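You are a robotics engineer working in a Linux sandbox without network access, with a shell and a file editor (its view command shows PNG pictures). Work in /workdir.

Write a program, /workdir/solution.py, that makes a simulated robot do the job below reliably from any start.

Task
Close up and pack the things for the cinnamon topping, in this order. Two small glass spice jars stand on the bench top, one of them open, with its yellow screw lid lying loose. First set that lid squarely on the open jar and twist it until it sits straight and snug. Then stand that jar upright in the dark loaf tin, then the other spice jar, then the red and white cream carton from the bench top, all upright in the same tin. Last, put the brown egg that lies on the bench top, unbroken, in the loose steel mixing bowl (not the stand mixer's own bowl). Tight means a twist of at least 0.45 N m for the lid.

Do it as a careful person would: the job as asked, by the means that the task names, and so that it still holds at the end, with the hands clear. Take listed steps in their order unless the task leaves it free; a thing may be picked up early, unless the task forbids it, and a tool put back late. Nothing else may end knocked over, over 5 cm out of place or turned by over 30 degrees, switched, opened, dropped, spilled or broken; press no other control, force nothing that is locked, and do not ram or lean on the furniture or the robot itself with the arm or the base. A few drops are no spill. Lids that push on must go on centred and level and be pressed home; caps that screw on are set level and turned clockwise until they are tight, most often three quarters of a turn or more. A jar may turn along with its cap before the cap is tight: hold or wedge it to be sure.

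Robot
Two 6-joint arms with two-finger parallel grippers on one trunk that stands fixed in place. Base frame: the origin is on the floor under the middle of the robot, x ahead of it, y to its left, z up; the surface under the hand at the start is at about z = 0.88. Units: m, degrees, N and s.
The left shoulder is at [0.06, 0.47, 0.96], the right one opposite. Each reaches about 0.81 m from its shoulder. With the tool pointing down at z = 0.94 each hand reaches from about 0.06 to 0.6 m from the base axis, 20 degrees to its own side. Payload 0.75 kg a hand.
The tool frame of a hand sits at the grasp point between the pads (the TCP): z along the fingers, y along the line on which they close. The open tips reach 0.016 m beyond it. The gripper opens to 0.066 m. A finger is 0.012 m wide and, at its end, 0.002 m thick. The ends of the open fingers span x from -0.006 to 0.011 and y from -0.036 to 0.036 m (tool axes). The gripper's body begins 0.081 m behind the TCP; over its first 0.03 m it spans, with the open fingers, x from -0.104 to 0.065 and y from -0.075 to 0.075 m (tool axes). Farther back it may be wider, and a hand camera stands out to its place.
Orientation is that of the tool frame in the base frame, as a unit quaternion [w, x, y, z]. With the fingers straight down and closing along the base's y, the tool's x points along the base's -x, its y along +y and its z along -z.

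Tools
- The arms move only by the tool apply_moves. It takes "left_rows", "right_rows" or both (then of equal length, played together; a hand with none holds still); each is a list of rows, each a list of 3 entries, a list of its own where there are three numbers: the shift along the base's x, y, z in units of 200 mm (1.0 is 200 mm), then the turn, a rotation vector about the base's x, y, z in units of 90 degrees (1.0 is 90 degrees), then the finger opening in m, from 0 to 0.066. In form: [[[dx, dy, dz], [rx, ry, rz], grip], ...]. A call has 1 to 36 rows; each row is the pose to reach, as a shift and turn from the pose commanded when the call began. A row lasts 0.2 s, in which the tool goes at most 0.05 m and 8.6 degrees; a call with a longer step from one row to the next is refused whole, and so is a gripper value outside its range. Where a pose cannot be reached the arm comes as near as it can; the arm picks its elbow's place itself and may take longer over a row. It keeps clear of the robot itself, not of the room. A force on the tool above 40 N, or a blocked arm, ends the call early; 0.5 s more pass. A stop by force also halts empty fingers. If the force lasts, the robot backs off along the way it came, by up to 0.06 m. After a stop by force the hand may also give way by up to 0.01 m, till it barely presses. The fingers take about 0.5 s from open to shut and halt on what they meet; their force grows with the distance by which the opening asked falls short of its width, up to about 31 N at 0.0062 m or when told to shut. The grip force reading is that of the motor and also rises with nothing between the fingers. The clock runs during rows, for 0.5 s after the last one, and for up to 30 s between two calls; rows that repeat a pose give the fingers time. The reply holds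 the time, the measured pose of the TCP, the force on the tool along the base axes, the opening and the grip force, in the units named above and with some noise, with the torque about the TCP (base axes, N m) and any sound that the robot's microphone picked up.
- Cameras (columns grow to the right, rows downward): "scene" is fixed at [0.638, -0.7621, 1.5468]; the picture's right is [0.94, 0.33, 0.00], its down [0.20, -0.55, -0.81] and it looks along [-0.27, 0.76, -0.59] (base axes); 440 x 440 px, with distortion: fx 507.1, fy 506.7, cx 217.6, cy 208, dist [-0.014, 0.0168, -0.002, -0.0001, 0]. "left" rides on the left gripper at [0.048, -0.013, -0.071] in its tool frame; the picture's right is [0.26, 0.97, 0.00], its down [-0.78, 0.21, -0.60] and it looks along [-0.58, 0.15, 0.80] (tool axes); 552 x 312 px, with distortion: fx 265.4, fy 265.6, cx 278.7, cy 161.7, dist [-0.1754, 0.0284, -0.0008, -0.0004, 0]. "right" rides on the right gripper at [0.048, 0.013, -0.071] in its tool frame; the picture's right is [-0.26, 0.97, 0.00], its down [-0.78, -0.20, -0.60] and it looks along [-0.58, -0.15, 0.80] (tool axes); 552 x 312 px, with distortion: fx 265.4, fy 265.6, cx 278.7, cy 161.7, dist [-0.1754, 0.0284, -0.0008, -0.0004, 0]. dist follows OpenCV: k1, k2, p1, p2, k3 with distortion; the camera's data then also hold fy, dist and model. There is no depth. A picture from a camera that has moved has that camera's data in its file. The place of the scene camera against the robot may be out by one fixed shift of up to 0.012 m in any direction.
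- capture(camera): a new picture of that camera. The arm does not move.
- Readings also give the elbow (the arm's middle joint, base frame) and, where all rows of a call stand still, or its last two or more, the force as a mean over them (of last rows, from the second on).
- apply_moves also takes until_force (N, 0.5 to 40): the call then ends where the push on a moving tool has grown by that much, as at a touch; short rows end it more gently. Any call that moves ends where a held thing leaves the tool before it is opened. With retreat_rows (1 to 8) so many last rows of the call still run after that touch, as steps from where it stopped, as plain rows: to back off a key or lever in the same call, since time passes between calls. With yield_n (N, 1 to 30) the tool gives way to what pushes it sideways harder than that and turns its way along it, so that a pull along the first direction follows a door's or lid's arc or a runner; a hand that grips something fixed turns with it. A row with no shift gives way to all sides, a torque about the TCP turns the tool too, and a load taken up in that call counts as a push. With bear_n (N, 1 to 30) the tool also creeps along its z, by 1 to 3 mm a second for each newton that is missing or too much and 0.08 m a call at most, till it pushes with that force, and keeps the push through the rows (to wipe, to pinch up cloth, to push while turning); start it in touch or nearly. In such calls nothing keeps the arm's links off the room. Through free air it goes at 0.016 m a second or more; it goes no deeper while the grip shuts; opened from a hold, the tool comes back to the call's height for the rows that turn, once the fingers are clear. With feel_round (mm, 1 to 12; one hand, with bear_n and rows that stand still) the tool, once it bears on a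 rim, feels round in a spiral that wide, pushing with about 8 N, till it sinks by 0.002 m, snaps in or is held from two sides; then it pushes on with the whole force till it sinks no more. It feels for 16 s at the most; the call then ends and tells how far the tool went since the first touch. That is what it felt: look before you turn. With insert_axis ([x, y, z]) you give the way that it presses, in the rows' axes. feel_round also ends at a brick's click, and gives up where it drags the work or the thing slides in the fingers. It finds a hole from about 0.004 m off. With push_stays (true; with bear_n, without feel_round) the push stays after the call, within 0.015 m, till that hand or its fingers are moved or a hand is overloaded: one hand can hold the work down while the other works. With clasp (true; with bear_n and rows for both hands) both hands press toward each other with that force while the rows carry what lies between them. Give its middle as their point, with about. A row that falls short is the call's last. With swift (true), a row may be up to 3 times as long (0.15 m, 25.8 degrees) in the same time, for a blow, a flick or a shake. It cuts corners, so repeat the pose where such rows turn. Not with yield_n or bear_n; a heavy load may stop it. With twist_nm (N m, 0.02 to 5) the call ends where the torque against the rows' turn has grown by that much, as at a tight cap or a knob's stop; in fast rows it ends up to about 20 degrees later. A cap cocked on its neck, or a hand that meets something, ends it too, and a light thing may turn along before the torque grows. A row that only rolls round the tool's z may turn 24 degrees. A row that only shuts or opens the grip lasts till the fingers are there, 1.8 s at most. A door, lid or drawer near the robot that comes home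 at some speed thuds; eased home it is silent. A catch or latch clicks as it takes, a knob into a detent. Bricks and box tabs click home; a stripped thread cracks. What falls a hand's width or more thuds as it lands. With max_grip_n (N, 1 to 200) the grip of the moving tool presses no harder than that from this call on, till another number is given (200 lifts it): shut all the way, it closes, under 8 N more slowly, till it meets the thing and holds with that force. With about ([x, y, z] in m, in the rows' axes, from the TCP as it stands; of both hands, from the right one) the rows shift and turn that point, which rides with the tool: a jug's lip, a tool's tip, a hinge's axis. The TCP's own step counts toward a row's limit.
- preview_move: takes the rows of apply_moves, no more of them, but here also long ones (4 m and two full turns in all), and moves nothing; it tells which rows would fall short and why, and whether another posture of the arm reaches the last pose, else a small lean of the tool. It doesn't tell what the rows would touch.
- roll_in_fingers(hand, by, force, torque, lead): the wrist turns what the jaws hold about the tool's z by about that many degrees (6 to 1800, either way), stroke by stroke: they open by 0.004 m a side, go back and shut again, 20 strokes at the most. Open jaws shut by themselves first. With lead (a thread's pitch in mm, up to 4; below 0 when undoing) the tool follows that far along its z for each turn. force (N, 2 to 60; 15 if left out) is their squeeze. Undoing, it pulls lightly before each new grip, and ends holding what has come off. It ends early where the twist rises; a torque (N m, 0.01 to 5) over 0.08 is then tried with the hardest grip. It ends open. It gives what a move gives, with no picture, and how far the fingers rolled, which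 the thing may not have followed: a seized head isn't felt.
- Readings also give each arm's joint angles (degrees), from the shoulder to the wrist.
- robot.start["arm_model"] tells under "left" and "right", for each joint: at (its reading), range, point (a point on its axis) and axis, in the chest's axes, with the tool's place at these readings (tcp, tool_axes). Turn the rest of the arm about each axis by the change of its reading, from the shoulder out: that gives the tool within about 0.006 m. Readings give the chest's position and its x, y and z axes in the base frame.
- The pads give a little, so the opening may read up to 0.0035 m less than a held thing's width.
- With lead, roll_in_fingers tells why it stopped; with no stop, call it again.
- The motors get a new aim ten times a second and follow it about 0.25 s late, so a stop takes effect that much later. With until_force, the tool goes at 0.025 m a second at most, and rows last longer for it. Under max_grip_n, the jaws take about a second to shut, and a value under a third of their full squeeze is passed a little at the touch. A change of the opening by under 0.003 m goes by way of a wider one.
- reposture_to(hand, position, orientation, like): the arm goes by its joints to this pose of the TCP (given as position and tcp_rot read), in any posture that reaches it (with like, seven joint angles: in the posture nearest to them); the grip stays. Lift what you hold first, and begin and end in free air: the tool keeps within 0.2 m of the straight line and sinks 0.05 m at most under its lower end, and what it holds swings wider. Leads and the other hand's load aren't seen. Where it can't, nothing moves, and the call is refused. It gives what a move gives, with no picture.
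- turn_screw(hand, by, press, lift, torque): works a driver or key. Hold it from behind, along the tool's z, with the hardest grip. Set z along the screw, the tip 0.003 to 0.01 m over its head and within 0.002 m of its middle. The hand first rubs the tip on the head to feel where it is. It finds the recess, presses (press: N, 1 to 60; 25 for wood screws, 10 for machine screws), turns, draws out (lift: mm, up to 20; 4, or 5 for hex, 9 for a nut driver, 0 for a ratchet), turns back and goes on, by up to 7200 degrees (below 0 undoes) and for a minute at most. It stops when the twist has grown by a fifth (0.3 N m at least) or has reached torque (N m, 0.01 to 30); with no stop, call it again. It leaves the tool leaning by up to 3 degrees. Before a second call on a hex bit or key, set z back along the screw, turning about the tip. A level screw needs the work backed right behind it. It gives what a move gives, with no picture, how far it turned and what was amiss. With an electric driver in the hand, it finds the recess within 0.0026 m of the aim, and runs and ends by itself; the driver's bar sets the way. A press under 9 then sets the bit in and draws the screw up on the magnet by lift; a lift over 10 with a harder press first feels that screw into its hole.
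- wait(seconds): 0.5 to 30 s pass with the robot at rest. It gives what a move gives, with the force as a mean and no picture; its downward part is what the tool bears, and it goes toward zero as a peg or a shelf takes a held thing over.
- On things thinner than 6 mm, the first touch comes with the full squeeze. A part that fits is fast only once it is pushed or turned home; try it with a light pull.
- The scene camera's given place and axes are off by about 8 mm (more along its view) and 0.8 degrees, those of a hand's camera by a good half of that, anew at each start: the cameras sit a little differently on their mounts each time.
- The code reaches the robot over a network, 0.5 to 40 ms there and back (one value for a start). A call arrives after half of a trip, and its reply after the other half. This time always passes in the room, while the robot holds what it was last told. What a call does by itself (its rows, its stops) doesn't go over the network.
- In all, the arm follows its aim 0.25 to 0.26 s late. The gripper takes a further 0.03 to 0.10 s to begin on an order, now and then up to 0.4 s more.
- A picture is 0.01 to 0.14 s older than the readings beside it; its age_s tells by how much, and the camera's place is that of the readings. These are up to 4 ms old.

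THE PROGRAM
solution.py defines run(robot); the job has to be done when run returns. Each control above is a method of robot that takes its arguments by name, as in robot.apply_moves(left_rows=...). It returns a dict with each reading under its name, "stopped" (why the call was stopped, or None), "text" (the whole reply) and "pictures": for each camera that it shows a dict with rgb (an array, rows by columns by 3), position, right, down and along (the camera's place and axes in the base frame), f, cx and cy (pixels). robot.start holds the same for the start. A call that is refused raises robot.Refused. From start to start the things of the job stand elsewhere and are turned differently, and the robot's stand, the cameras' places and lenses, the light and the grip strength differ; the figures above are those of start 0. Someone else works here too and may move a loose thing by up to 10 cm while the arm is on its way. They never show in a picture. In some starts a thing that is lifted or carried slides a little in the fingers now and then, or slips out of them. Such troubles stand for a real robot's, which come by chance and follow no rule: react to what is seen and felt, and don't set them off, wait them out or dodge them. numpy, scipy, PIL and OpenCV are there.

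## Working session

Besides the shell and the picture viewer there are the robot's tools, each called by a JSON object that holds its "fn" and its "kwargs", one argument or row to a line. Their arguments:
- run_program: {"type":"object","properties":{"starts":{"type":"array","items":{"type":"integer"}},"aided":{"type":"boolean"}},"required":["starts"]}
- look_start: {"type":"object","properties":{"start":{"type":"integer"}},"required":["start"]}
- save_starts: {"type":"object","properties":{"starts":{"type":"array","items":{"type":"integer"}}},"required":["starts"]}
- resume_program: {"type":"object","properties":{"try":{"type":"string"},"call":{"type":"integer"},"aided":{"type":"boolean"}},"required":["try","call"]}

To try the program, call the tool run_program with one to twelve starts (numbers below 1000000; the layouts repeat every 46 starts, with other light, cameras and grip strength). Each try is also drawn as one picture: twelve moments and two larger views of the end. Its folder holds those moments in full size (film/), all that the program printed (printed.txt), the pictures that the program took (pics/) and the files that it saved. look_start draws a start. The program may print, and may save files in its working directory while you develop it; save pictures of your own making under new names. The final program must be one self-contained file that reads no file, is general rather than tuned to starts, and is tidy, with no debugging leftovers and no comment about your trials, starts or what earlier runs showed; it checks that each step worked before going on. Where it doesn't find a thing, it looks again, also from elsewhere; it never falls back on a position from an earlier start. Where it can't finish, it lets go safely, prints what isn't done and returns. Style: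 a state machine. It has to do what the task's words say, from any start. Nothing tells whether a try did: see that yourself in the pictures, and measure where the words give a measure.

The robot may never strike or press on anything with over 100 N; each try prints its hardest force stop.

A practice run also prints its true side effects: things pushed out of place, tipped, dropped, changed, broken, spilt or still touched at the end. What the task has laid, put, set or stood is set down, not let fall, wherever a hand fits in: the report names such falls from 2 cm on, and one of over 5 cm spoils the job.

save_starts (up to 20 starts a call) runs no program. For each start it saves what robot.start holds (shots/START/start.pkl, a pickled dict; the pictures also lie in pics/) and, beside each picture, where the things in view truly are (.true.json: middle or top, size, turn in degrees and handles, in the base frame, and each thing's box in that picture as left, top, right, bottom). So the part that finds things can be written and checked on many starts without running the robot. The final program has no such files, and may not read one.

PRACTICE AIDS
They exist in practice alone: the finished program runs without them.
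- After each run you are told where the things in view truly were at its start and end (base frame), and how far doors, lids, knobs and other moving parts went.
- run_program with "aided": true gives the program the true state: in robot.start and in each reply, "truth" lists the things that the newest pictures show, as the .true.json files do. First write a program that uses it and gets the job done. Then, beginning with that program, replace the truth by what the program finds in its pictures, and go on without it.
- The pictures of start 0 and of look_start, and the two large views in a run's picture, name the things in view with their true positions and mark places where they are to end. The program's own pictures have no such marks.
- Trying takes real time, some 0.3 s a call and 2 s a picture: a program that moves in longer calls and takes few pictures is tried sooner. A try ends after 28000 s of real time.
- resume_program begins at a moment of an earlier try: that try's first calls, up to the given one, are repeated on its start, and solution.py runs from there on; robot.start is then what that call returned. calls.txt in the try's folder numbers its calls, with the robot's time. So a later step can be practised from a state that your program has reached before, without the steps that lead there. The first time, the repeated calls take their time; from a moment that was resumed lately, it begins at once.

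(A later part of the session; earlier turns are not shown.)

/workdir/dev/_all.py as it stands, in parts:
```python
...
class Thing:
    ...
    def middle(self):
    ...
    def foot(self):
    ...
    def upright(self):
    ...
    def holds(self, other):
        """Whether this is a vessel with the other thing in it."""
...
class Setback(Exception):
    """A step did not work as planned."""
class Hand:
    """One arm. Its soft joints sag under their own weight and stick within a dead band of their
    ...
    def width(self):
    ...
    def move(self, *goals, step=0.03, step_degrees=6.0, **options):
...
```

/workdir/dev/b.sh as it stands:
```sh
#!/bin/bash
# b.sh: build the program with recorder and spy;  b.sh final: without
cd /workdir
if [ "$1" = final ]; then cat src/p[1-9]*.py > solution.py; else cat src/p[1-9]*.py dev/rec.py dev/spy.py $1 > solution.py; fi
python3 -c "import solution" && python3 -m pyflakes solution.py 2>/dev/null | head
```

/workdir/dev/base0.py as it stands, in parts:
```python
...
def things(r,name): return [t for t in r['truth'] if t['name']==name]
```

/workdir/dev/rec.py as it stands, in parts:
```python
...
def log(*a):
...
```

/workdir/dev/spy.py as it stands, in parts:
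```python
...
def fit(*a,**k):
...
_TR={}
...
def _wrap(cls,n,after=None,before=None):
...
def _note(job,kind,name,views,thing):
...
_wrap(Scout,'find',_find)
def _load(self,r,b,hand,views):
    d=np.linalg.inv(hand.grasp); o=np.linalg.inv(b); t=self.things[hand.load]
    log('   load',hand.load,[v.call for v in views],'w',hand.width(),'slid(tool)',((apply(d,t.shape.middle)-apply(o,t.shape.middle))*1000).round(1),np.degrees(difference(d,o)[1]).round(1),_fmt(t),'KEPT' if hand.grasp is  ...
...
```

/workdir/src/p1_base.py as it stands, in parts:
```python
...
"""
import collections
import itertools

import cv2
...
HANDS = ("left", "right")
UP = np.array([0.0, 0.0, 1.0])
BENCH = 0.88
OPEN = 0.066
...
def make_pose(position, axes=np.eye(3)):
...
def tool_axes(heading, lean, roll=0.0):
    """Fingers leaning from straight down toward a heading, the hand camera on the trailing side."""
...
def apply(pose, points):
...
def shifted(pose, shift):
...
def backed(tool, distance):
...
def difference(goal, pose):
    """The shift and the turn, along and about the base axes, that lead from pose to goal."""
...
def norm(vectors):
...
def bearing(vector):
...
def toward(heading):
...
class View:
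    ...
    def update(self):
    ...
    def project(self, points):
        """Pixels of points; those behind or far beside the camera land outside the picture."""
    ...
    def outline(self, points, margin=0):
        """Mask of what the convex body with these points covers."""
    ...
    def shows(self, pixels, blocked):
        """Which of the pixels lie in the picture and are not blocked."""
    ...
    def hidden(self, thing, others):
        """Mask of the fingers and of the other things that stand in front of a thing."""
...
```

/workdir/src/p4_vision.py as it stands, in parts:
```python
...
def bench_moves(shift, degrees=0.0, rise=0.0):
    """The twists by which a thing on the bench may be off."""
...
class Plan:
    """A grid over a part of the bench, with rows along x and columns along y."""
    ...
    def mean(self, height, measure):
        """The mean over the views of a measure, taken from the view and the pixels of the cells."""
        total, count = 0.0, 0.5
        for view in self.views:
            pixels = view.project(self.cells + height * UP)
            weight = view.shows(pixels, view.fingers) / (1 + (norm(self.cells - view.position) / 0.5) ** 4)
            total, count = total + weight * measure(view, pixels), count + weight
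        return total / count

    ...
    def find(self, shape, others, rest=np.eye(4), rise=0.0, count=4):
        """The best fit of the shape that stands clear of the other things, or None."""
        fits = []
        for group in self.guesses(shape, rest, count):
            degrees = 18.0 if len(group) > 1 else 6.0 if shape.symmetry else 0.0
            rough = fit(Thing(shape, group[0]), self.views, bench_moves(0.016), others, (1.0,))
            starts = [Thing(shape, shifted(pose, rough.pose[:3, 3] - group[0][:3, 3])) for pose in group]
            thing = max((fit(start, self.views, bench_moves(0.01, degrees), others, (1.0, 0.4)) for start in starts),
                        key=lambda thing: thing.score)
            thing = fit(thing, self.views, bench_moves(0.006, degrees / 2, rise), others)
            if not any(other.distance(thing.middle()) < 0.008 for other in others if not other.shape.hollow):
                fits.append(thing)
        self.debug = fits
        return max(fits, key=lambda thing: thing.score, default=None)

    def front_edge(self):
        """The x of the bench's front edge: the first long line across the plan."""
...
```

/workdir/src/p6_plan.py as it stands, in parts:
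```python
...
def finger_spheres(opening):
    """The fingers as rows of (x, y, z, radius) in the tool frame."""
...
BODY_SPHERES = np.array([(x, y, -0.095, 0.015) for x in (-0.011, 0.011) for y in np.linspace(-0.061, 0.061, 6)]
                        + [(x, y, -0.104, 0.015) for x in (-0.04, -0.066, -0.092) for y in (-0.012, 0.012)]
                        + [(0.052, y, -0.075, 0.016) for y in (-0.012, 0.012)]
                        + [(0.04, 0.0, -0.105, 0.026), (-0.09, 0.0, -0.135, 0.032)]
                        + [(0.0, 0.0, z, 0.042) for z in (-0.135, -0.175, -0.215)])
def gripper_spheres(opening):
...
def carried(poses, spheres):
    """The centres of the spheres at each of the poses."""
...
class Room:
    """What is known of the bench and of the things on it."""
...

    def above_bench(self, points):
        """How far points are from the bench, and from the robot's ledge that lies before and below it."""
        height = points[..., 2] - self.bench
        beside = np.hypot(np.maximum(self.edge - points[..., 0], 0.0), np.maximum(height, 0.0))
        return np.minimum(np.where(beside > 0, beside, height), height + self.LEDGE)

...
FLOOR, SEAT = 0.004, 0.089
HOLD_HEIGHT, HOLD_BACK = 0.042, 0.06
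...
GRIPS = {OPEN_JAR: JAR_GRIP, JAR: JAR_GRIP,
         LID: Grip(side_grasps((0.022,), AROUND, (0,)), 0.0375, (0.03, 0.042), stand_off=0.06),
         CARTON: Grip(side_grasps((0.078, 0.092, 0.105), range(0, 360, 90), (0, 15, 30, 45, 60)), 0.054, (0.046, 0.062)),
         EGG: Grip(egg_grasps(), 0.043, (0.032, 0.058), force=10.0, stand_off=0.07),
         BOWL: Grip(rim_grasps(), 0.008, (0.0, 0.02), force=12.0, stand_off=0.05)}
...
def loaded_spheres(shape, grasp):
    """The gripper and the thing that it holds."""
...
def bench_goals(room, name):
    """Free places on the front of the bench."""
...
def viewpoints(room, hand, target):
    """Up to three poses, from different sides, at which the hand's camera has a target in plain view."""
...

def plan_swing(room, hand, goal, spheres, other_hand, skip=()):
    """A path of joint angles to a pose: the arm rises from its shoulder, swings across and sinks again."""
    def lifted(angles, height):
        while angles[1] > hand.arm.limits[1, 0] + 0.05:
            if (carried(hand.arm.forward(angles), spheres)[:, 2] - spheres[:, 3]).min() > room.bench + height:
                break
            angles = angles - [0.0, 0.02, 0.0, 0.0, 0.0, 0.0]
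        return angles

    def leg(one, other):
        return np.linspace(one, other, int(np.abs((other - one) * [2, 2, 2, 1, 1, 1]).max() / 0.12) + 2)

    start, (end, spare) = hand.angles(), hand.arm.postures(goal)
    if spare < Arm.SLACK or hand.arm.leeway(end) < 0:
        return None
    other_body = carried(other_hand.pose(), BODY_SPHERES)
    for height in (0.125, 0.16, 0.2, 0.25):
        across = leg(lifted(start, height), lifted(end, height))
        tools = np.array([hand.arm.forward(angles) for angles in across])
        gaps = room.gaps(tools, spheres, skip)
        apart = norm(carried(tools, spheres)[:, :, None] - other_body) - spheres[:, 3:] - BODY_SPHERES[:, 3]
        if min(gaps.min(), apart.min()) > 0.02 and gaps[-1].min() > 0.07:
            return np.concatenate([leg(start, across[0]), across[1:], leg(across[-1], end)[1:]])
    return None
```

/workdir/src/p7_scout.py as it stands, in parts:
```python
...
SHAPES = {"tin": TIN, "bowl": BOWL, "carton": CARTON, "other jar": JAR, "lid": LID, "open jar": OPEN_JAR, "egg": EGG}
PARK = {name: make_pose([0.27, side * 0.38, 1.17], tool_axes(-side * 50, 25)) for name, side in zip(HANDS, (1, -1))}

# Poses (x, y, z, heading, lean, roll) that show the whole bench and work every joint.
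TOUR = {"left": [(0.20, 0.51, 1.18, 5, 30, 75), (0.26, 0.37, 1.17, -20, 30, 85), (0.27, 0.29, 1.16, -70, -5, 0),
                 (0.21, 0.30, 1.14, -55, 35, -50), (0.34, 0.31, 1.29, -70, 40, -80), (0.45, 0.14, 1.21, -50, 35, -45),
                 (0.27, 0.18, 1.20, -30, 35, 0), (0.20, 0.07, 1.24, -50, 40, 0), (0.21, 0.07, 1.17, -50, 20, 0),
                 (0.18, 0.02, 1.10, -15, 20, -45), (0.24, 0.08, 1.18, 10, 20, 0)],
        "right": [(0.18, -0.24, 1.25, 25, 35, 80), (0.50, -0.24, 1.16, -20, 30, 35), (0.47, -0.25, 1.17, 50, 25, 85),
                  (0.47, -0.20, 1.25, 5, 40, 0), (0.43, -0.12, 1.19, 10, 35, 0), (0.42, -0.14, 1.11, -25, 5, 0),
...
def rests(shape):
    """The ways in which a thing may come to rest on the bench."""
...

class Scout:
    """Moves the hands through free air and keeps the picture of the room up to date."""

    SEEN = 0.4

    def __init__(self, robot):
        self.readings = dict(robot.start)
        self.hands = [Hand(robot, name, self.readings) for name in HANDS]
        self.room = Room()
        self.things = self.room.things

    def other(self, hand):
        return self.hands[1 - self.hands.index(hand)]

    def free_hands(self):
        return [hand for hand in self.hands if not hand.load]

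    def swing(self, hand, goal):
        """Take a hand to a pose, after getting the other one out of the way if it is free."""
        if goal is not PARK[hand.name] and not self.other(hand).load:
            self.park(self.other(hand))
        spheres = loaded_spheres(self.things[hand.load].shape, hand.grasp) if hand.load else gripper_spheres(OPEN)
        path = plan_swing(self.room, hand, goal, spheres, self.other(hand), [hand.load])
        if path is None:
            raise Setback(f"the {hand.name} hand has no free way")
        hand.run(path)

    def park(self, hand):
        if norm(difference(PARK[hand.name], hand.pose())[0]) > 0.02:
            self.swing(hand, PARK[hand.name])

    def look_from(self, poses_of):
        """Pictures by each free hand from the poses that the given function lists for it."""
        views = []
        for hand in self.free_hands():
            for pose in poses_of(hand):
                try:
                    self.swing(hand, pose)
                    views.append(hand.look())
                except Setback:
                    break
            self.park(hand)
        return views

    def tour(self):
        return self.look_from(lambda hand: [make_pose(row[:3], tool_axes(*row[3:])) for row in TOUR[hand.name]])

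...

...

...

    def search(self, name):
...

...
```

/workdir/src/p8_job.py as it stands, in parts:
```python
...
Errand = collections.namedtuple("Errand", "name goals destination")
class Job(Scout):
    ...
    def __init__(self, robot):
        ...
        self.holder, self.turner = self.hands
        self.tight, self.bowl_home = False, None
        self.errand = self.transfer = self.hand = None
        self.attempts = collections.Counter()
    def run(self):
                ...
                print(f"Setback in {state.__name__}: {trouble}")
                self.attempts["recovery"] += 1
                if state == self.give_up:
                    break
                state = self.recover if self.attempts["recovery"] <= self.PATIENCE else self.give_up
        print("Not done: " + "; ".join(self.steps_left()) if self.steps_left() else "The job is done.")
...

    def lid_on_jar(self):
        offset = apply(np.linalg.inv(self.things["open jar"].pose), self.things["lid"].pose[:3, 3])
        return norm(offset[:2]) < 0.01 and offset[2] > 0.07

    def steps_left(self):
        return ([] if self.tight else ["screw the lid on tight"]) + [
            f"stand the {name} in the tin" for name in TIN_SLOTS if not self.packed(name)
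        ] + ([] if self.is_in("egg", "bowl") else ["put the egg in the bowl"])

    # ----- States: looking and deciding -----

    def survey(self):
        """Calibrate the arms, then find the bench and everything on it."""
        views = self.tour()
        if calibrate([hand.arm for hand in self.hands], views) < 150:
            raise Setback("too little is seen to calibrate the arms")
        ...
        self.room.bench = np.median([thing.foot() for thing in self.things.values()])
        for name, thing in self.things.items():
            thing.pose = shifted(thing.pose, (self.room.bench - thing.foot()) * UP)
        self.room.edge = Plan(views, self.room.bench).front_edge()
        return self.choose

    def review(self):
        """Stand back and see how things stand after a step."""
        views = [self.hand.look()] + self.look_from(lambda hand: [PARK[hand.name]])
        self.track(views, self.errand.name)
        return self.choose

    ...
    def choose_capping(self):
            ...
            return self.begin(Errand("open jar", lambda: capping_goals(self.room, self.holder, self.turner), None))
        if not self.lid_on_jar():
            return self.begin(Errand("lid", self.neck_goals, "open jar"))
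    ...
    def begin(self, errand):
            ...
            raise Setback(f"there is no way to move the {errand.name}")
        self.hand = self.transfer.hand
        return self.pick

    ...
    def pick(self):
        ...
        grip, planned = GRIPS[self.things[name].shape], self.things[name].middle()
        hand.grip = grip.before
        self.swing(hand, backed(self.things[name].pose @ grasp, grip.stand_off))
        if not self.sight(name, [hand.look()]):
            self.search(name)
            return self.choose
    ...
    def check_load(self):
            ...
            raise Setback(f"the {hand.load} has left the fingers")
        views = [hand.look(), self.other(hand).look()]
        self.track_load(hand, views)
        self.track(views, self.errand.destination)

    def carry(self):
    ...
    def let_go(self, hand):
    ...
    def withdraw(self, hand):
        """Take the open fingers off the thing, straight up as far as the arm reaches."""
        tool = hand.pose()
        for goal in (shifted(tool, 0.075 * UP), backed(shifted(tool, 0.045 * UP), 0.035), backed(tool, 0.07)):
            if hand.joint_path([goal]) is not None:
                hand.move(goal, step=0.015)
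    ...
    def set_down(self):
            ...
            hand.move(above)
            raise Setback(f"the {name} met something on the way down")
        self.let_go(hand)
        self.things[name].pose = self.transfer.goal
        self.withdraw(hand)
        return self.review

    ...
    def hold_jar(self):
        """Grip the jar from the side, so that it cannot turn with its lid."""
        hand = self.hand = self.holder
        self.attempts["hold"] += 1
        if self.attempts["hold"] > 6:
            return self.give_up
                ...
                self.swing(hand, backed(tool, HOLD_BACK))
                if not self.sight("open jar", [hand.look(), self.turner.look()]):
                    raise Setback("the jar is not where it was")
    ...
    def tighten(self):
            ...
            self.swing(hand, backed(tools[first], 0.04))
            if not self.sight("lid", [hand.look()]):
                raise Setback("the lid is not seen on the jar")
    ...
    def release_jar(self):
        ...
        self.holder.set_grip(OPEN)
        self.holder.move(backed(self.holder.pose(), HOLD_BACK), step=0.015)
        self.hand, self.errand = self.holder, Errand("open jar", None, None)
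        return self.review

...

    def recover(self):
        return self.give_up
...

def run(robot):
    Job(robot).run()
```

View /workdir/m1.png

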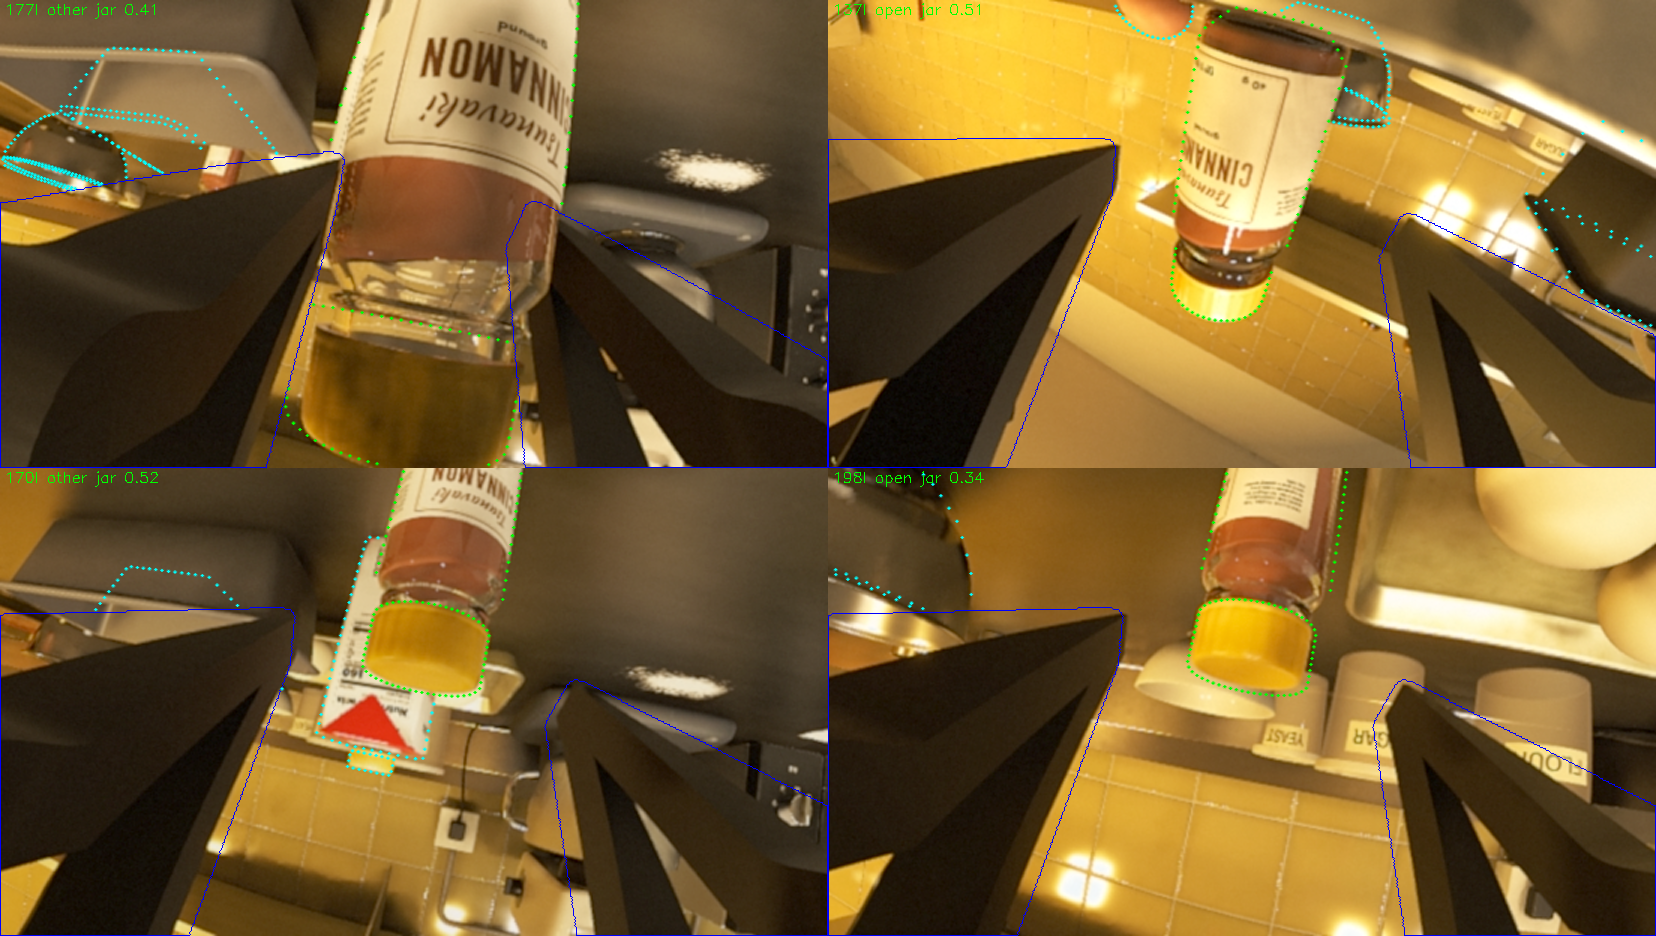

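```bash
cd /workdir && python3 - <<'EOF'
def sub(p,*pairs):
    s=open(p).read()
    for a,b in zip(pairs[::2],pairs[1::2]):
        assert s.count(a)==1,(p,a,s.count(a)); s=s.replace(a,b)
    open(p,'w').write(s)
open('dev/ed.py','w').write('''def sub(p,*pairs):
    p='/workdir/'+p; s=open(p).read()
    for a,b in zip(pairs[::2],pairs[1::2]):
        assert s.count(a)==1,(p,a,s.count(a)); s=s.replace(a,b)
    open(p,'w').write(s)
def cut(p,a,b,new):
    """replace from the start of a up to the start of b"""
    p='/workdir/'+p; s=open(p).read(); assert s.count(a)==1,(a,s.count(a)); i=s.index(a); j=s.index(b,i+1) if b else len(s)
    open(p,'w').write(s[:i]+new+s[j:])
''')
import sys; sys.path.insert(0,'dev')
from ed import *
sub('src/p4_vision.py','        self.debug = fits\n','',
 '        total, count = 0.0, 0.5\n','        total, count = np.zeros(self.cells.shape[:2], np.float32), 0.5\n')
sub('src/p6_plan.py','''    def above_bench(self, points):''','''    def lid_on_jar(self):
        offset = apply(np.linalg.inv(self.things["open jar"].pose), self.things["lid"].pose[:3, 3])
        return norm(offset[:2]) < 0.01 and offset[2] > 0.07

    def resting(self, name):
        """A thing at the height at which it rests on the bench, in a vessel or on the jar."""
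        thing = self.things[name]
        level = FLOOR * any(other.holds(thing) for other in self.others(name))
        if name == "lid" and self.lid_on_jar():
            level = SEAT
        return Thing(thing.shape, shifted(thing.pose, (self.bench + level - thing.foot()) * UP), thing.score)

    def above_bench(self, points):''',
'''def plan_swing(''','''def lookout(hand, target):
    """A pose, out of the way on the hand's own side, at which its camera faces a target."""
    side = np.sign(hand.arm.shoulder[1])
    place = np.array([0.27, side * 0.38, 1.17])
    heading = bearing(target - [0.12, side * 0.42, 0.0])
    lean = np.degrees(np.arctan2((target - place) @ toward(heading) + 0.07, place[2] + 0.05 - target[2])) - 21
    return make_pose(place, tool_axes(heading, np.clip(lean, 0.0, 45.0)))


def plan_swing(''')
cut('src/p7_scout.py','PARK = {','\n# Poses (x','MIDDLE = np.array([0.42, 0.0, BENCH])\n')
cut('src/p7_scout.py','class Scout:',None,'''class Scout:
    """Moves the hands through free air and keeps the picture of the room up to date."""

    GONE, SEEN, FOUND = 0.25, 0.38, 0.48

    def __init__(self, robot):
        self.readings = dict(robot.start)
        self.hands = [Hand(robot, name, self.readings) for name in HANDS]
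        self.room = Room()
        self.things = self.room.things
        self.tours = 0

    def other(self, hand):
        return self.hands[1 - self.hands.index(hand)]

    def look(self, hand):
        view, other = hand.look(), self.other(hand)
        for spheres in (finger_spheres(other.width()), BODY_SPHERES):
            view.fingers |= view.outline(carried(other.pose(), spheres), 8)
        return view

    def travel(self, hand, goal):
        spheres = loaded_spheres(self.things[hand.load].shape, hand.grasp) if hand.load else gripper_spheres(OPEN)
        path = plan_swing(self.room, hand, goal, spheres, self.other(hand), [hand.load])
        if path is None:
            raise Setback(f"the {hand.name} hand has no free way")
        hand.run(path)

    def park(self, hand, target=None):
        """Take a free hand out of the way, facing the target if there is one."""
        goal = lookout(hand, MIDDLE if target is None else target)
        shift, rotation = difference(goal, hand.pose())
        if not hand.load and (norm(shift) > 0.02 or (target is not None and norm(rotation) > 0.15)):
            self.travel(hand, goal)

    def swing(self, hand, goal):
        self.park(self.other(hand))
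        self.travel(hand, goal)

    def look_from(self, poses_of):
        """Pictures by each free hand from those poses, listed by the given function, that it can get to."""
        views = []
        for hand in [hand for hand in self.hands if not hand.load]:
            for pose in poses_of(hand):
                with contextlib.suppress(Setback):
                    self.swing(hand, pose)
                    views.append(self.look(hand))
            self.park(hand)
        return views

    def tour(self):
        """Pictures of the whole bench, taken from other places each time."""
        aside = np.array([(0, 0, 0, 0, 0, 0), (0.02, -0.02, 0.02, 15, -10, 0), (0.02, 0.02, 0, -15, -5, 0)])[self.tours % 3]
        self.tours += 1
        return self.look_from(lambda hand: [make_pose(row[:3], tool_axes(*row[3:])) for row in TOUR[hand.name] + aside])

    def in_view(self, name, views):
        thing, others = self.things[name], self.room.others(name)
        points = apply(thing.pose, thing.shape.skin[:, :3])
        points = points[points[:, 2] > thing.middle()[2]]
        return [view for view in views if norm(thing.middle() - view.position) < 0.75
                and view.shows(view.project(points), view.hidden(thing, others)).mean() > 0.7]

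    def refit(self, name, views, shift=0.012):
        thing = self.room.resting(name)
        degrees = 800 * shift if thing.shape.symmetry or not thing.upright() else 0.0
        rounds = (1.0, 0.3, 0.08) if shift < 0.02 else (1.0, 0.4, 0.15, 0.04)
        return fit(thing, views, bench_moves(shift, degrees, 0.003), self.room.others(name), rounds)

    def sight(self, name, views):
        """Measure anew where a thing is, near its last place. Returns whether it is seen there."""
        seen = self.refit(name, views)
        if seen.score > self.SEEN:
            self.things[name] = seen
        return seen.score > self.SEEN

    def find(self, name, views, nearby=True):
        """Look for a thing in the views, near its last place or all over the bench. Returns whether it is found."""
        known = self.things.get(name)
        shape = known.shape if known else SHAPES[name]
        plan = Plan(views, self.room.bench, *((known.middle()[:2], (0.26, 0.26)) if nearby else ()))
        found = [plan.find(shape, self.room.others(name), rest, 0.005) for rest in rests(shape)]
        found += [self.refit(name, views)] if known else []
        best = max(filter(None, found), key=lambda thing: thing.score, default=None)
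        if best and best.score > self.FOUND:
            self.things[name] = best
        return self.things.get(name) is not known

    def search(self, name):
        """Find a thing that may not be where it was, from several sides and then from all over."""
        target = self.things[name].middle()
        views = self.look_from(lambda hand: viewpoints(self.room, hand, target) + [lookout(hand, target)])
        if not (self.find(name, views) or self.find(name, views + self.tour(), False)):
            raise Setback(f"the {name} cannot be found")

    def track(self, views, needed=None):
        """Check that the things in view are still in their places, and search for those that are not."""
        for name in [name for name in self.things if name not in [hand.load for hand in self.hands]]:
            showing = self.in_view(name, views)
            if showing or name == needed:
                stayed, moved = (self.refit(name, showing or views, shift).score for shift in (0.004, 0.03))
                if stayed < max(self.SEEN if name == needed else self.GONE, moved - 0.15):
                    self.search(name)

    def track_load(self, hand, views):
        """See how the held thing sits in the fingers, in which it may have slid or turned."""
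        tool, thing = hand.pose(), self.things[hand.load]
        thing.pose = tool @ np.linalg.inv(hand.grasp)
        x, y, z = tool[:3, :3].T
        still = np.zeros(3)
        moves = np.array([np.r_[0.004 * x, still], np.r_[0.003 * y, still], np.r_[0.005 * z, still],
                          np.r_[still, 0.1 * y]])
        starts = [Thing(thing.shape, shifted(thing.pose, -slide * UP)) for slide in np.arange(0.0, 0.04, 0.009)]
        fits = [fit(start, views, moves, self.room.others(hand.load), (1.0, 0.5, 0.2, 0.08)) for start in starts]
        best = max(fits, key=lambda seen: seen.score + 0.06 * (seen is fits[0]))
        if best.score > self.SEEN:
            self.things[hand.load], hand.grasp = best, np.linalg.inv(best.pose) @ tool
''')
sub('src/p1_base.py','import collections\n','import collections\nimport contextlib\n')
P='src/p8_job.py'
cut(P,'    def lid_on_jar(self):','    def steps_left','')
sub(P,'if not self.lid_on_jar():','if not self.room.lid_on_jar():',
'''        self.tight, self.bowl_home = False, None
''','''        self.overview, self.surveyed, self.tight, self.bowl_home = [], False, False, None
''',
'''                self.attempts["recovery"] += 1
                if state == self.give_up:
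                    break
''','''                self.attempts["recovery"] += 1
''',
'''        views = self.tour()
        if calibrate''','''        views = self.overview = self.overview + self.tour()
        if calibrate''',
'''        for name, thing in self.things.items():
            thing.pose = shifted(thing.pose, (self.room.bench - thing.foot()) * UP)
        self.room.edge = Plan(views, self.room.bench).front_edge()
''','''        self.things.update({name: self.room.resting(name) for name in self.things})
        self.room.edge, self.surveyed = Plan(views, self.room.bench).front_edge(), True
''',
'''        views = [self.hand.look()] + self.look_from(lambda hand: [PARK[hand.name]])
        self.track(views, self.errand.name)
''','''        views = [self.look(self.hand)]
        for hand in (self.hand, self.other(self.hand)):
            self.park(hand, self.things[self.errand.name].middle())
        self.track(views + [self.look(hand) for hand in self.hands], self.errand.name)
''',
'''        hand.grip = grip.before
        self.swing(hand, backed(self.things[name].pose @ grasp, grip.stand_off))
        if not self.sight(name, [hand.look()]):''','''        hand.grip = grip.before
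        self.park(self.other(hand), self.things[self.errand.destination or name].middle())
        self.swing(hand, backed(self.things[name].pose @ grasp, grip.stand_off))
        if not self.sight(name, [self.look(hand)]):''',
'''        views = [hand.look(), self.other(hand).look()]
        self.track_load(hand, views)
        self.track(views, self.errand.destination)
''','''        own, destination = self.look(hand), self.errand.destination
        self.track_load(hand, [own])
        over = destination and norm((self.things[destination].middle() - hand.pose()[:3, 3])[:2]) < 0.1
        if not (over and destination == "open jar" and self.sight(destination, [own])):
            self.track([own, self.look(self.other(hand))], destination if over else None)
''',
'''if not self.sight("open jar", [hand.look(), self.turner.look()]):''','''if not self.sight("open jar", [self.look(hand)]):''',
'''self.sight("lid", [hand.look()])''','''self.sight("lid", [self.look(hand)])''',
'''        for goal in (shifted(tool, 0.075 * UP), backed(shifted(tool, 0.045 * UP), 0.035), backed(tool, 0.07)):
''','''        goals = [shifted(tool, 0.075 * UP), backed(shifted(tool, 0.045 * UP), 0.035), backed(tool, HOLD_BACK)]
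        for goal in goals if tool[2, 2] < -0.3 else goals[::-1]:
''',
'''        """Take the open fingers off the thing, straight up as far as the arm reaches."""''','''        """Take the open fingers off the thing: upward as far as the arm reaches, or back if they lie level."""''',
'''        self.holder.move(backed(self.holder.pose(), HOLD_BACK), step=0.015)
''','''        self.withdraw(self.holder)
''',
'''        hand = self.hand = self.holder
''','''        hand = self.hand = self.holder
        self.errand = Errand("open jar", None, None)
''',
'''        self.hand, self.errand = self.holder, Errand("open jar", None, None)
''','',
'''            raise Setback(f"the {name} met something on the way down")
''','''            raise Setback(f"the {name} met something on the way down")
        if self.errand.destination == "open jar" and hand.pose()[2, 3] > (self.transfer.goal @ hand.grasp)[2, 3] + 0.005:
            hand.move(above)
            raise Setback("the lid does not go down on the neck")
''',
'''        self.hand = self.transfer.hand
''','''        self.hand, self.attempts["carry"] = self.transfer.hand, 0
''')
cut(P,'    def recover(self):','def run(robot)','''    def carrying(self, hand):
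        """Whether the hand holds a thing that is off the bench."""
        return (hand.load not in (None, "bowl") and GRIPS[self.things[hand.load].shape].fits(hand.width())
                and (hand.pose() @ np.linalg.inv(hand.grasp) @ np.r_[self.things[hand.load].shape.middle, 1])[2]
                > self.room.bench and self.errand.name == hand.load and hand.pose()[2, 2] < -0.3)

    def get_clear(self, hand):
        if hand.load:
            self.things[hand.load].pose = hand.pose() @ np.linalg.inv(hand.grasp)
            name = hand.load
            self.let_go(hand)
            self.things[name] = self.room.resting(name)
        if hand.pose()[2, 3] < self.room.bench + 0.2:
            self.withdraw(hand)

    def recover(self):
        """Go on with a thing that is still held, or put it aside; else get clear and look again."""
        if not self.surveyed:
            return self.survey if self.tours < 3 else self.give_up
        if self.carrying(self.hand):
            self.attempts["carry"] += 1
            if self.attempts["carry"] > 3:
                name = self.hand.load
                self.errand = Errand(name, lambda: bench_goals(self.room, name), None)
            return self.carry if self.errand.goals else self.carry_egg
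        for hand in (self.turner, self.holder):
            self.get_clear(hand)
        return self.review

    def put_down(self, hand):
        if self.carrying(hand):
            thing = Thing(self.things[hand.load].shape, hand.pose() @ np.linalg.inv(hand.grasp))
            hand.move(shifted(hand.pose(), (self.room.bench - thing.foot()) * UP), step=0.006, free=False)

    def give_up(self):
        """Put down what is held and take the hands away."""
        for hand in (self.turner, self.holder):
            for step in (self.put_down, self.get_clear, self.park):
                with contextlib.suppress(Setback, self.refusal):
                    step(hand)


''')
sub('dev/spy.py',"def _load(self","""def _refit(self,r,b,name,views,shift=0.012):
    if shift==0.004: _TR['stay']=[r]
    if shift==0.03:
        s=_TR['stay'][0]; _note(self,'track',name,views,s)
        if name==self.errand.name or name==self.errand.destination or s.score<.45 or r.score>s.score+.08: log('   track',name,[v.call for v in views],'d',((s.pose-self.things[name].pose)[:3,3]*1000).round(0),f'{s.score:.2f} wide',((r.pose-self.things[name].pose)[:3,3]*1000).round(0),f'{r.score:.2f}')
_wrap(Scout,'refit',_refit)
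_wrap(Scout,'search',before=lambda self,name:log('   SEARCH',name))
def _load(self""")
EOF
dev/b.sh
```

```text
(no output)
```

{"fn": "run_program", "kwargs": {
  "starts": [2,6,10,12],
  "aided": true
}}

```text
start 2: the program ran to its end; ended at 640 s after 339 calls; force stops 1, the hardest at 40 N; side effects: none; picture: runs/019_start2/film.png
truly, at the start (base frame, m): spice jar middle [0.386, -0.049, 0.93], turned -70.0 degrees; tin top [0.417, 0.143, 0.884], turned -95.0 degrees; spice jar middle [0.294, 0.373, 0.93], turned -116.0 degrees; single cream carton middle [0.402, 0.339, 0.946], turned -178.0 degrees; egg middle [0.421, -0.27, 0.899], turned 144.0 degrees; lid middle [0.402, 0.339, 1.011], turned -178.0 degrees; lid middle [0.294, 0.373, 0.974], turned -116.0 degrees; loaf tin middle [0.417, 0.143, 0.915], turned -95.0 degrees; baking tray middle [0.384, -0.653, 0.893], turned -82.0 degrees; stiff baking liner middle [0.384, -0.653, 0.882], turned -82.0 degrees; lid middle [0.31, -0.02, 0.889], turned -90.0 degrees; raw bun middle [0.616, 0.18, 0.902]; raw dough twist middle [0.403, -0.778, 0.894]; raw bun middle [0.62, 0.365, 0.905]; small baking tray middle [0.645, 0.27, 0.893], turned -92.0 degrees
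truly, at the end (base frame, m): spice jar middle [0.416, 0.068, 0.934], turned -61.0 degrees; tin top [0.417, 0.143, 0.884], turned -95.0 degrees; spice jar middle [0.42, 0.134, 0.934], turned -130.0 degrees; single cream carton middle [0.426, 0.21, 0.95], turned 173.0 degrees; lid middle [0.426, 0.21, 1.015], turned 173.0 degrees; lid middle [0.42, 0.134, 0.978], turned -130.0 degrees; loaf tin middle [0.417, 0.143, 0.915], turned -95.0 degrees; lid middle [0.416, 0.068, 0.979], turned 25.0 degrees; baking tray middle [0.384, -0.653, 0.893], turned -82.0 degrees; stiff baking liner middle [0.384, -0.653, 0.882], turned -82.0 degrees; raw bun middle [0.62, 0.365, 0.905]
truly, parts that move: top steel cabinet drawer slides from 0 (shut) to 475 (open) mm: 0 at the start, 0 to 0 on the way, 0 at the end; second steel cabinet drawer slides from 0 (shut) to 475 (open) mm: 0 at the start, 0 to 0 on the way, 0 at the end; right bench fridge door turns from 0 (shut) to 105 (open) degrees: 0 at the start, 0 to 0 on the way, 0 at the end; stand mixer beater turns from 0 (shut) to 180 (open) degrees: 0 at the start, 0 to 0 on the way, 0 at the end; dial turns from 0 (shut) to 355 (open) degrees: 0 at the start, 0 to 0 on the way, 0 at the end
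Setback in tighten: the lid is not seen on the jar
Setback in tighten: the lid is not seen on the jar
Setback in tighten: the lid is not seen on the jar
Setback in tighten: the lid is not seen on the jar
Setback in carry_egg: the right arm was stopped: stopped in row 11 (right hand): the force on the tool passed its limit at 40 N (the readings are from after the stop); the commanded pose is now the measured one
The job is done.

start 6: the program ran to its end; ended at 424 s after 219 calls; force stops 0; side effects: none; picture: runs/019_start6/film.png
truly, at the start (base frame, m): spice jar middle [0.273, -0.133, 0.93], turned 174.0 degrees; tin top [0.427, 0.105, 0.884], turned -93.0 degrees; spice jar middle [0.289, 0.227, 0.93], turned -7.0 degrees; single cream carton middle [0.402, 0.346, 0.946], turned -38.0 degrees; egg middle [0.268, -0.345, 0.899], turned -45.0 degrees; bowl top [0.638, -0.232, 0.884], turned 31.0 degrees; lid middle [0.289, 0.227, 0.974], turned -7.0 degrees; lid middle [0.31, -0.07, 0.889], turned -90.0 degrees; loaf tin middle [0.427, 0.105, 0.915], turned -93.0 degrees; lid middle [0.402, 0.346, 1.011], turned -38.0 degrees; raw bun middle [0.616, 0.13, 0.902]
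truly, at the end (base frame, m): spice jar middle [0.422, 0.032, 0.934], turned 168.0 degrees; tin top [0.427, 0.105, 0.884], turned -93.0 degrees; spice jar middle [0.428, 0.096, 0.934], turned -9.0 degrees; single cream carton middle [0.43, 0.173, 0.95], turned -93.0 degrees; egg middle [0.635, -0.233, 0.903], turned 77.0 degrees; bowl top [0.638, -0.232, 0.884], turned 31.0 degrees; lid middle [0.43, 0.173, 1.015], turned -93.0 degrees; lid middle [0.428, 0.096, 0.978], turned -9.0 degrees; loaf tin middle [0.427, 0.105, 0.915], turned -93.0 degrees; lid middle [0.422, 0.032, 0.979], turned 80.0 degrees; raw bun middle [0.62, 0.315, 0.905]; baking tray middle [0.384, -0.703, 0.893], turned -82.0 degrees; stiff baking liner middle [0.384, -0.703, 0.882], turned -82.0 degrees
truly, parts that move: second steel cabinet drawer slides from 0 (shut) to 475 (open) mm: 0 at the start, 0 to 0 on the way, 0 at the end; top steel cabinet drawer slides from 0 (shut) to 475 (open) mm: 0 at the start, 0 to 0 on the way, 0 at the end; stand mixer beater turns from 0 (shut) to 180 (open) degrees: 0 at the start, 0 to 0 on the way, 0 at the end; dry goods cupboard door turns from 0 (shut) to 108 (open) degrees: 0 at the start, 0 to 0 on the way, 0 at the end; dial turns from 0 (shut) to 355 (open) degrees: 0 at the start, 0 to 0 on the way, 0 at the end
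The job is done.

start 10: the program ran to its end; ended at 477 s after 240 calls; force stops 0; side effects: none; picture: runs/019_start10/film.png
truly, at the start (base frame, m): spice jar middle [0.447, -0.194, 0.93], turned -153.0 degrees; tin top [0.466, 0.089, 0.884], turned 179.0 degrees; spice jar middle [0.387, 0.358, 0.93], turned -6.0 degrees; single cream carton middle [0.49, 0.413, 0.946], turned -41.0 degrees; egg middle [0.492, -0.254, 0.9], turned -20.0 degrees; lid middle [0.41, -0.07, 0.889], turned -90.0 degrees; loaf tin middle [0.466, 0.089, 0.915], turned 179.0 degrees; lid middle [0.387, 0.358, 0.974], turned -6.0 degrees; lid middle [0.49, 0.413, 1.011], turned -41.0 degrees
truly, at the end (base frame, m): spice jar middle [0.399, -0.15, 0.93], turned -137.0 degrees; tin top [0.466, 0.089, 0.884], turned 179.0 degrees; spice jar middle [0.387, 0.358, 0.93], turned -6.0 degrees; single cream carton middle [0.49, 0.413, 0.946], turned -41.0 degrees; egg middle [0.492, -0.254, 0.9], turned -20.0 degrees; lid middle [0.387, 0.358, 0.974], turned -6.0 degrees; lid middle [0.49, 0.413, 1.011], turned -41.0 degrees; lid middle [0.399, -0.15, 0.977], turned -91.0 degrees; loaf tin middle [0.466, 0.089, 0.915], turned 179.0 degrees
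truly, parts that move: top steel cabinet drawer slides from 0 (shut) to 475 (open) mm: 0 at the start, 0 to 0 on the way, 0 at the end; second steel cabinet drawer slides from 0 (shut) to 475 (open) mm: 0 at the start, 0 to 0 on the way, 0 at the end
Setback in tighten: the lid is not seen on the jar
Setback in tighten: the lid is not seen on the jar
Setback in hold_jar: the fingers met something on the way to the open jar
Setback in tighten: the lid is not seen on the jar
Setback in tighten: the lid is not seen on the jar
Setback in tighten: the lid is not seen on the jar
Not done: screw the lid on tight; stand the open jar in the tin; stand the other jar in the tin; stand the carton in the tin; put the egg in the bowl

start 12: the program ran to its end; ended at 221 s after 128 calls; force stops 5, the hardest at 40 N; side effects: none; picture: runs/019_start12/film.png
truly, at the start (base frame, m): spice jar middle [0.371, -0.206, 0.93], turned 178.0 degrees; tin top [0.49, 0.05, 0.884], turned -90.0 degrees; spice jar middle [0.383, 0.272, 0.93], turned -43.0 degrees; single cream carton middle [0.485, 0.329, 0.946], turned 167.0 degrees; egg middle [0.586, -0.346, 0.9], turned 76.0 degrees; bowl top [0.74, -0.187, 0.884], turned -92.0 degrees; lid middle [0.485, 0.329, 1.011], turned 167.0 degrees; lid middle [0.383, 0.272, 0.974], turned -43.0 degrees; lid middle [0.36, -0.07, 0.889], turned -90.0 degrees; loaf tin middle [0.49, 0.05, 0.915], turned -90.0 degrees
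truly, at the end (base frame, m): spice jar middle [0.339, -0.153, 0.93], turned 178.0 degrees; tin top [0.49, 0.05, 0.884], turned -90.0 degrees; spice jar middle [0.383, 0.272, 0.93], turned -43.0 degrees; single cream carton middle [0.485, 0.329, 0.946], turned 167.0 degrees; egg middle [0.586, -0.346, 0.9], turned 76.0 degrees; bowl top [0.74, -0.187, 0.884], turned -92.0 degrees; lid middle [0.339, -0.153, 0.977], turned -89.0 degrees; loaf tin middle [0.49, 0.05, 0.915], turned -90.0 degrees; lid middle [0.383, 0.272, 0.974], turned -43.0 degrees; lid middle [0.485, 0.329, 1.011], turned 167.0 degrees
truly, parts that move: top steel cabinet drawer slides from 0 (shut) to 475 (open) mm: 0 at the start, 0 to 0 on the way, 0 at the end; second steel cabinet drawer slides from 0 (shut) to 475 (open) mm: 0 at the start, 0 to 0 on the way, 0 at the end
Setback in tighten: the lid is not seen on the jar
Setback in review: the left arm was stopped: stopped in row 10 (left hand): the force on the tool passed its limit at 40 N (the readings are from after the stop) (hand on the other arm); the commanded pose is now the measured one
Setback in review: the left arm was stopped: stopped in row 5 (left hand): the force on the tool passed its limit at 40 N (the readings are from after the stop) (hand on the other arm); the commanded pose is now the measured one
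Setback in review: the left arm was stopped: stopped in row 4 (left hand): the force on the tool passed its limit at 40 N (the readings are from after the stop) (hand on the other arm); the commanded pose is now the measured one
Setback in review: the left hand has no free way
Setback in review: the left hand has no free way
Setback in review: the left hand has no free way
Setback in review: the left hand has no free way
Setback in review: the left hand has no free way
Setback in review: the left hand has no free way
Setback in review: the left hand has no free way
Setback in review: the left hand has no free way
Setback in review: the left hand has no free way
Setback in review: the left hand has no free way
Setback in review: the left hand has no free way
Not done: screw the lid on tight; stand the open jar in the tin; stand the other jar in the tin; stand the carton in the tin; put the egg in the bowl
```

```bash
cd /workdir; for s in 2 6 10 12; do grep "==" runs/019_start$s/out.txt | tail -1; done; cd dev; for s in 2 10 12; do grep -h "sight lid.*NOT" ../runs/019_start$s/out.txt | head -2; done; python3 full.py 019_start10 $(grep -h "sight lid.*NOT" ../runs/019_start10/out.txt | head -2 | sed 's/^\[\([0-9]*\).*/\1/'); cp ../m1.png ../m2.png
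```

```text
[339 640s] == choose egg real 1077s
[219 424s] == choose egg real 704s
[240 477s] == give_up open jar real 710s
[126 217s] == give_up open jar real 342s
[109 215s]    sight lid [109] d [ 1.3 -0.1 -1.8] [ 0.2852 -0.1171  0.9694] tilt0 s0.37 NOT SEEN
[130 264s]    sight lid [130] d [ 0.   0.  -1.6] [ 0.2839 -0.117   0.9695] tilt0 s0.00 NOT SEEN
[111 216s]    sight lid [111] d [ 0.   0.  -0.9] [ 0.3995 -0.1615  0.9734] tilt0 s0.00 NOT SEEN
[134 263s]    sight lid [134] d [ 0.   0.  -0.9] [ 0.3995 -0.1615  0.9734] tilt0 s0.00 NOT SEEN
[105 206s]    sight lid [105] d [0.  0.  0.3] [ 0.3392 -0.1477  0.9713] tilt0 s0.00 NOT SEEN
```

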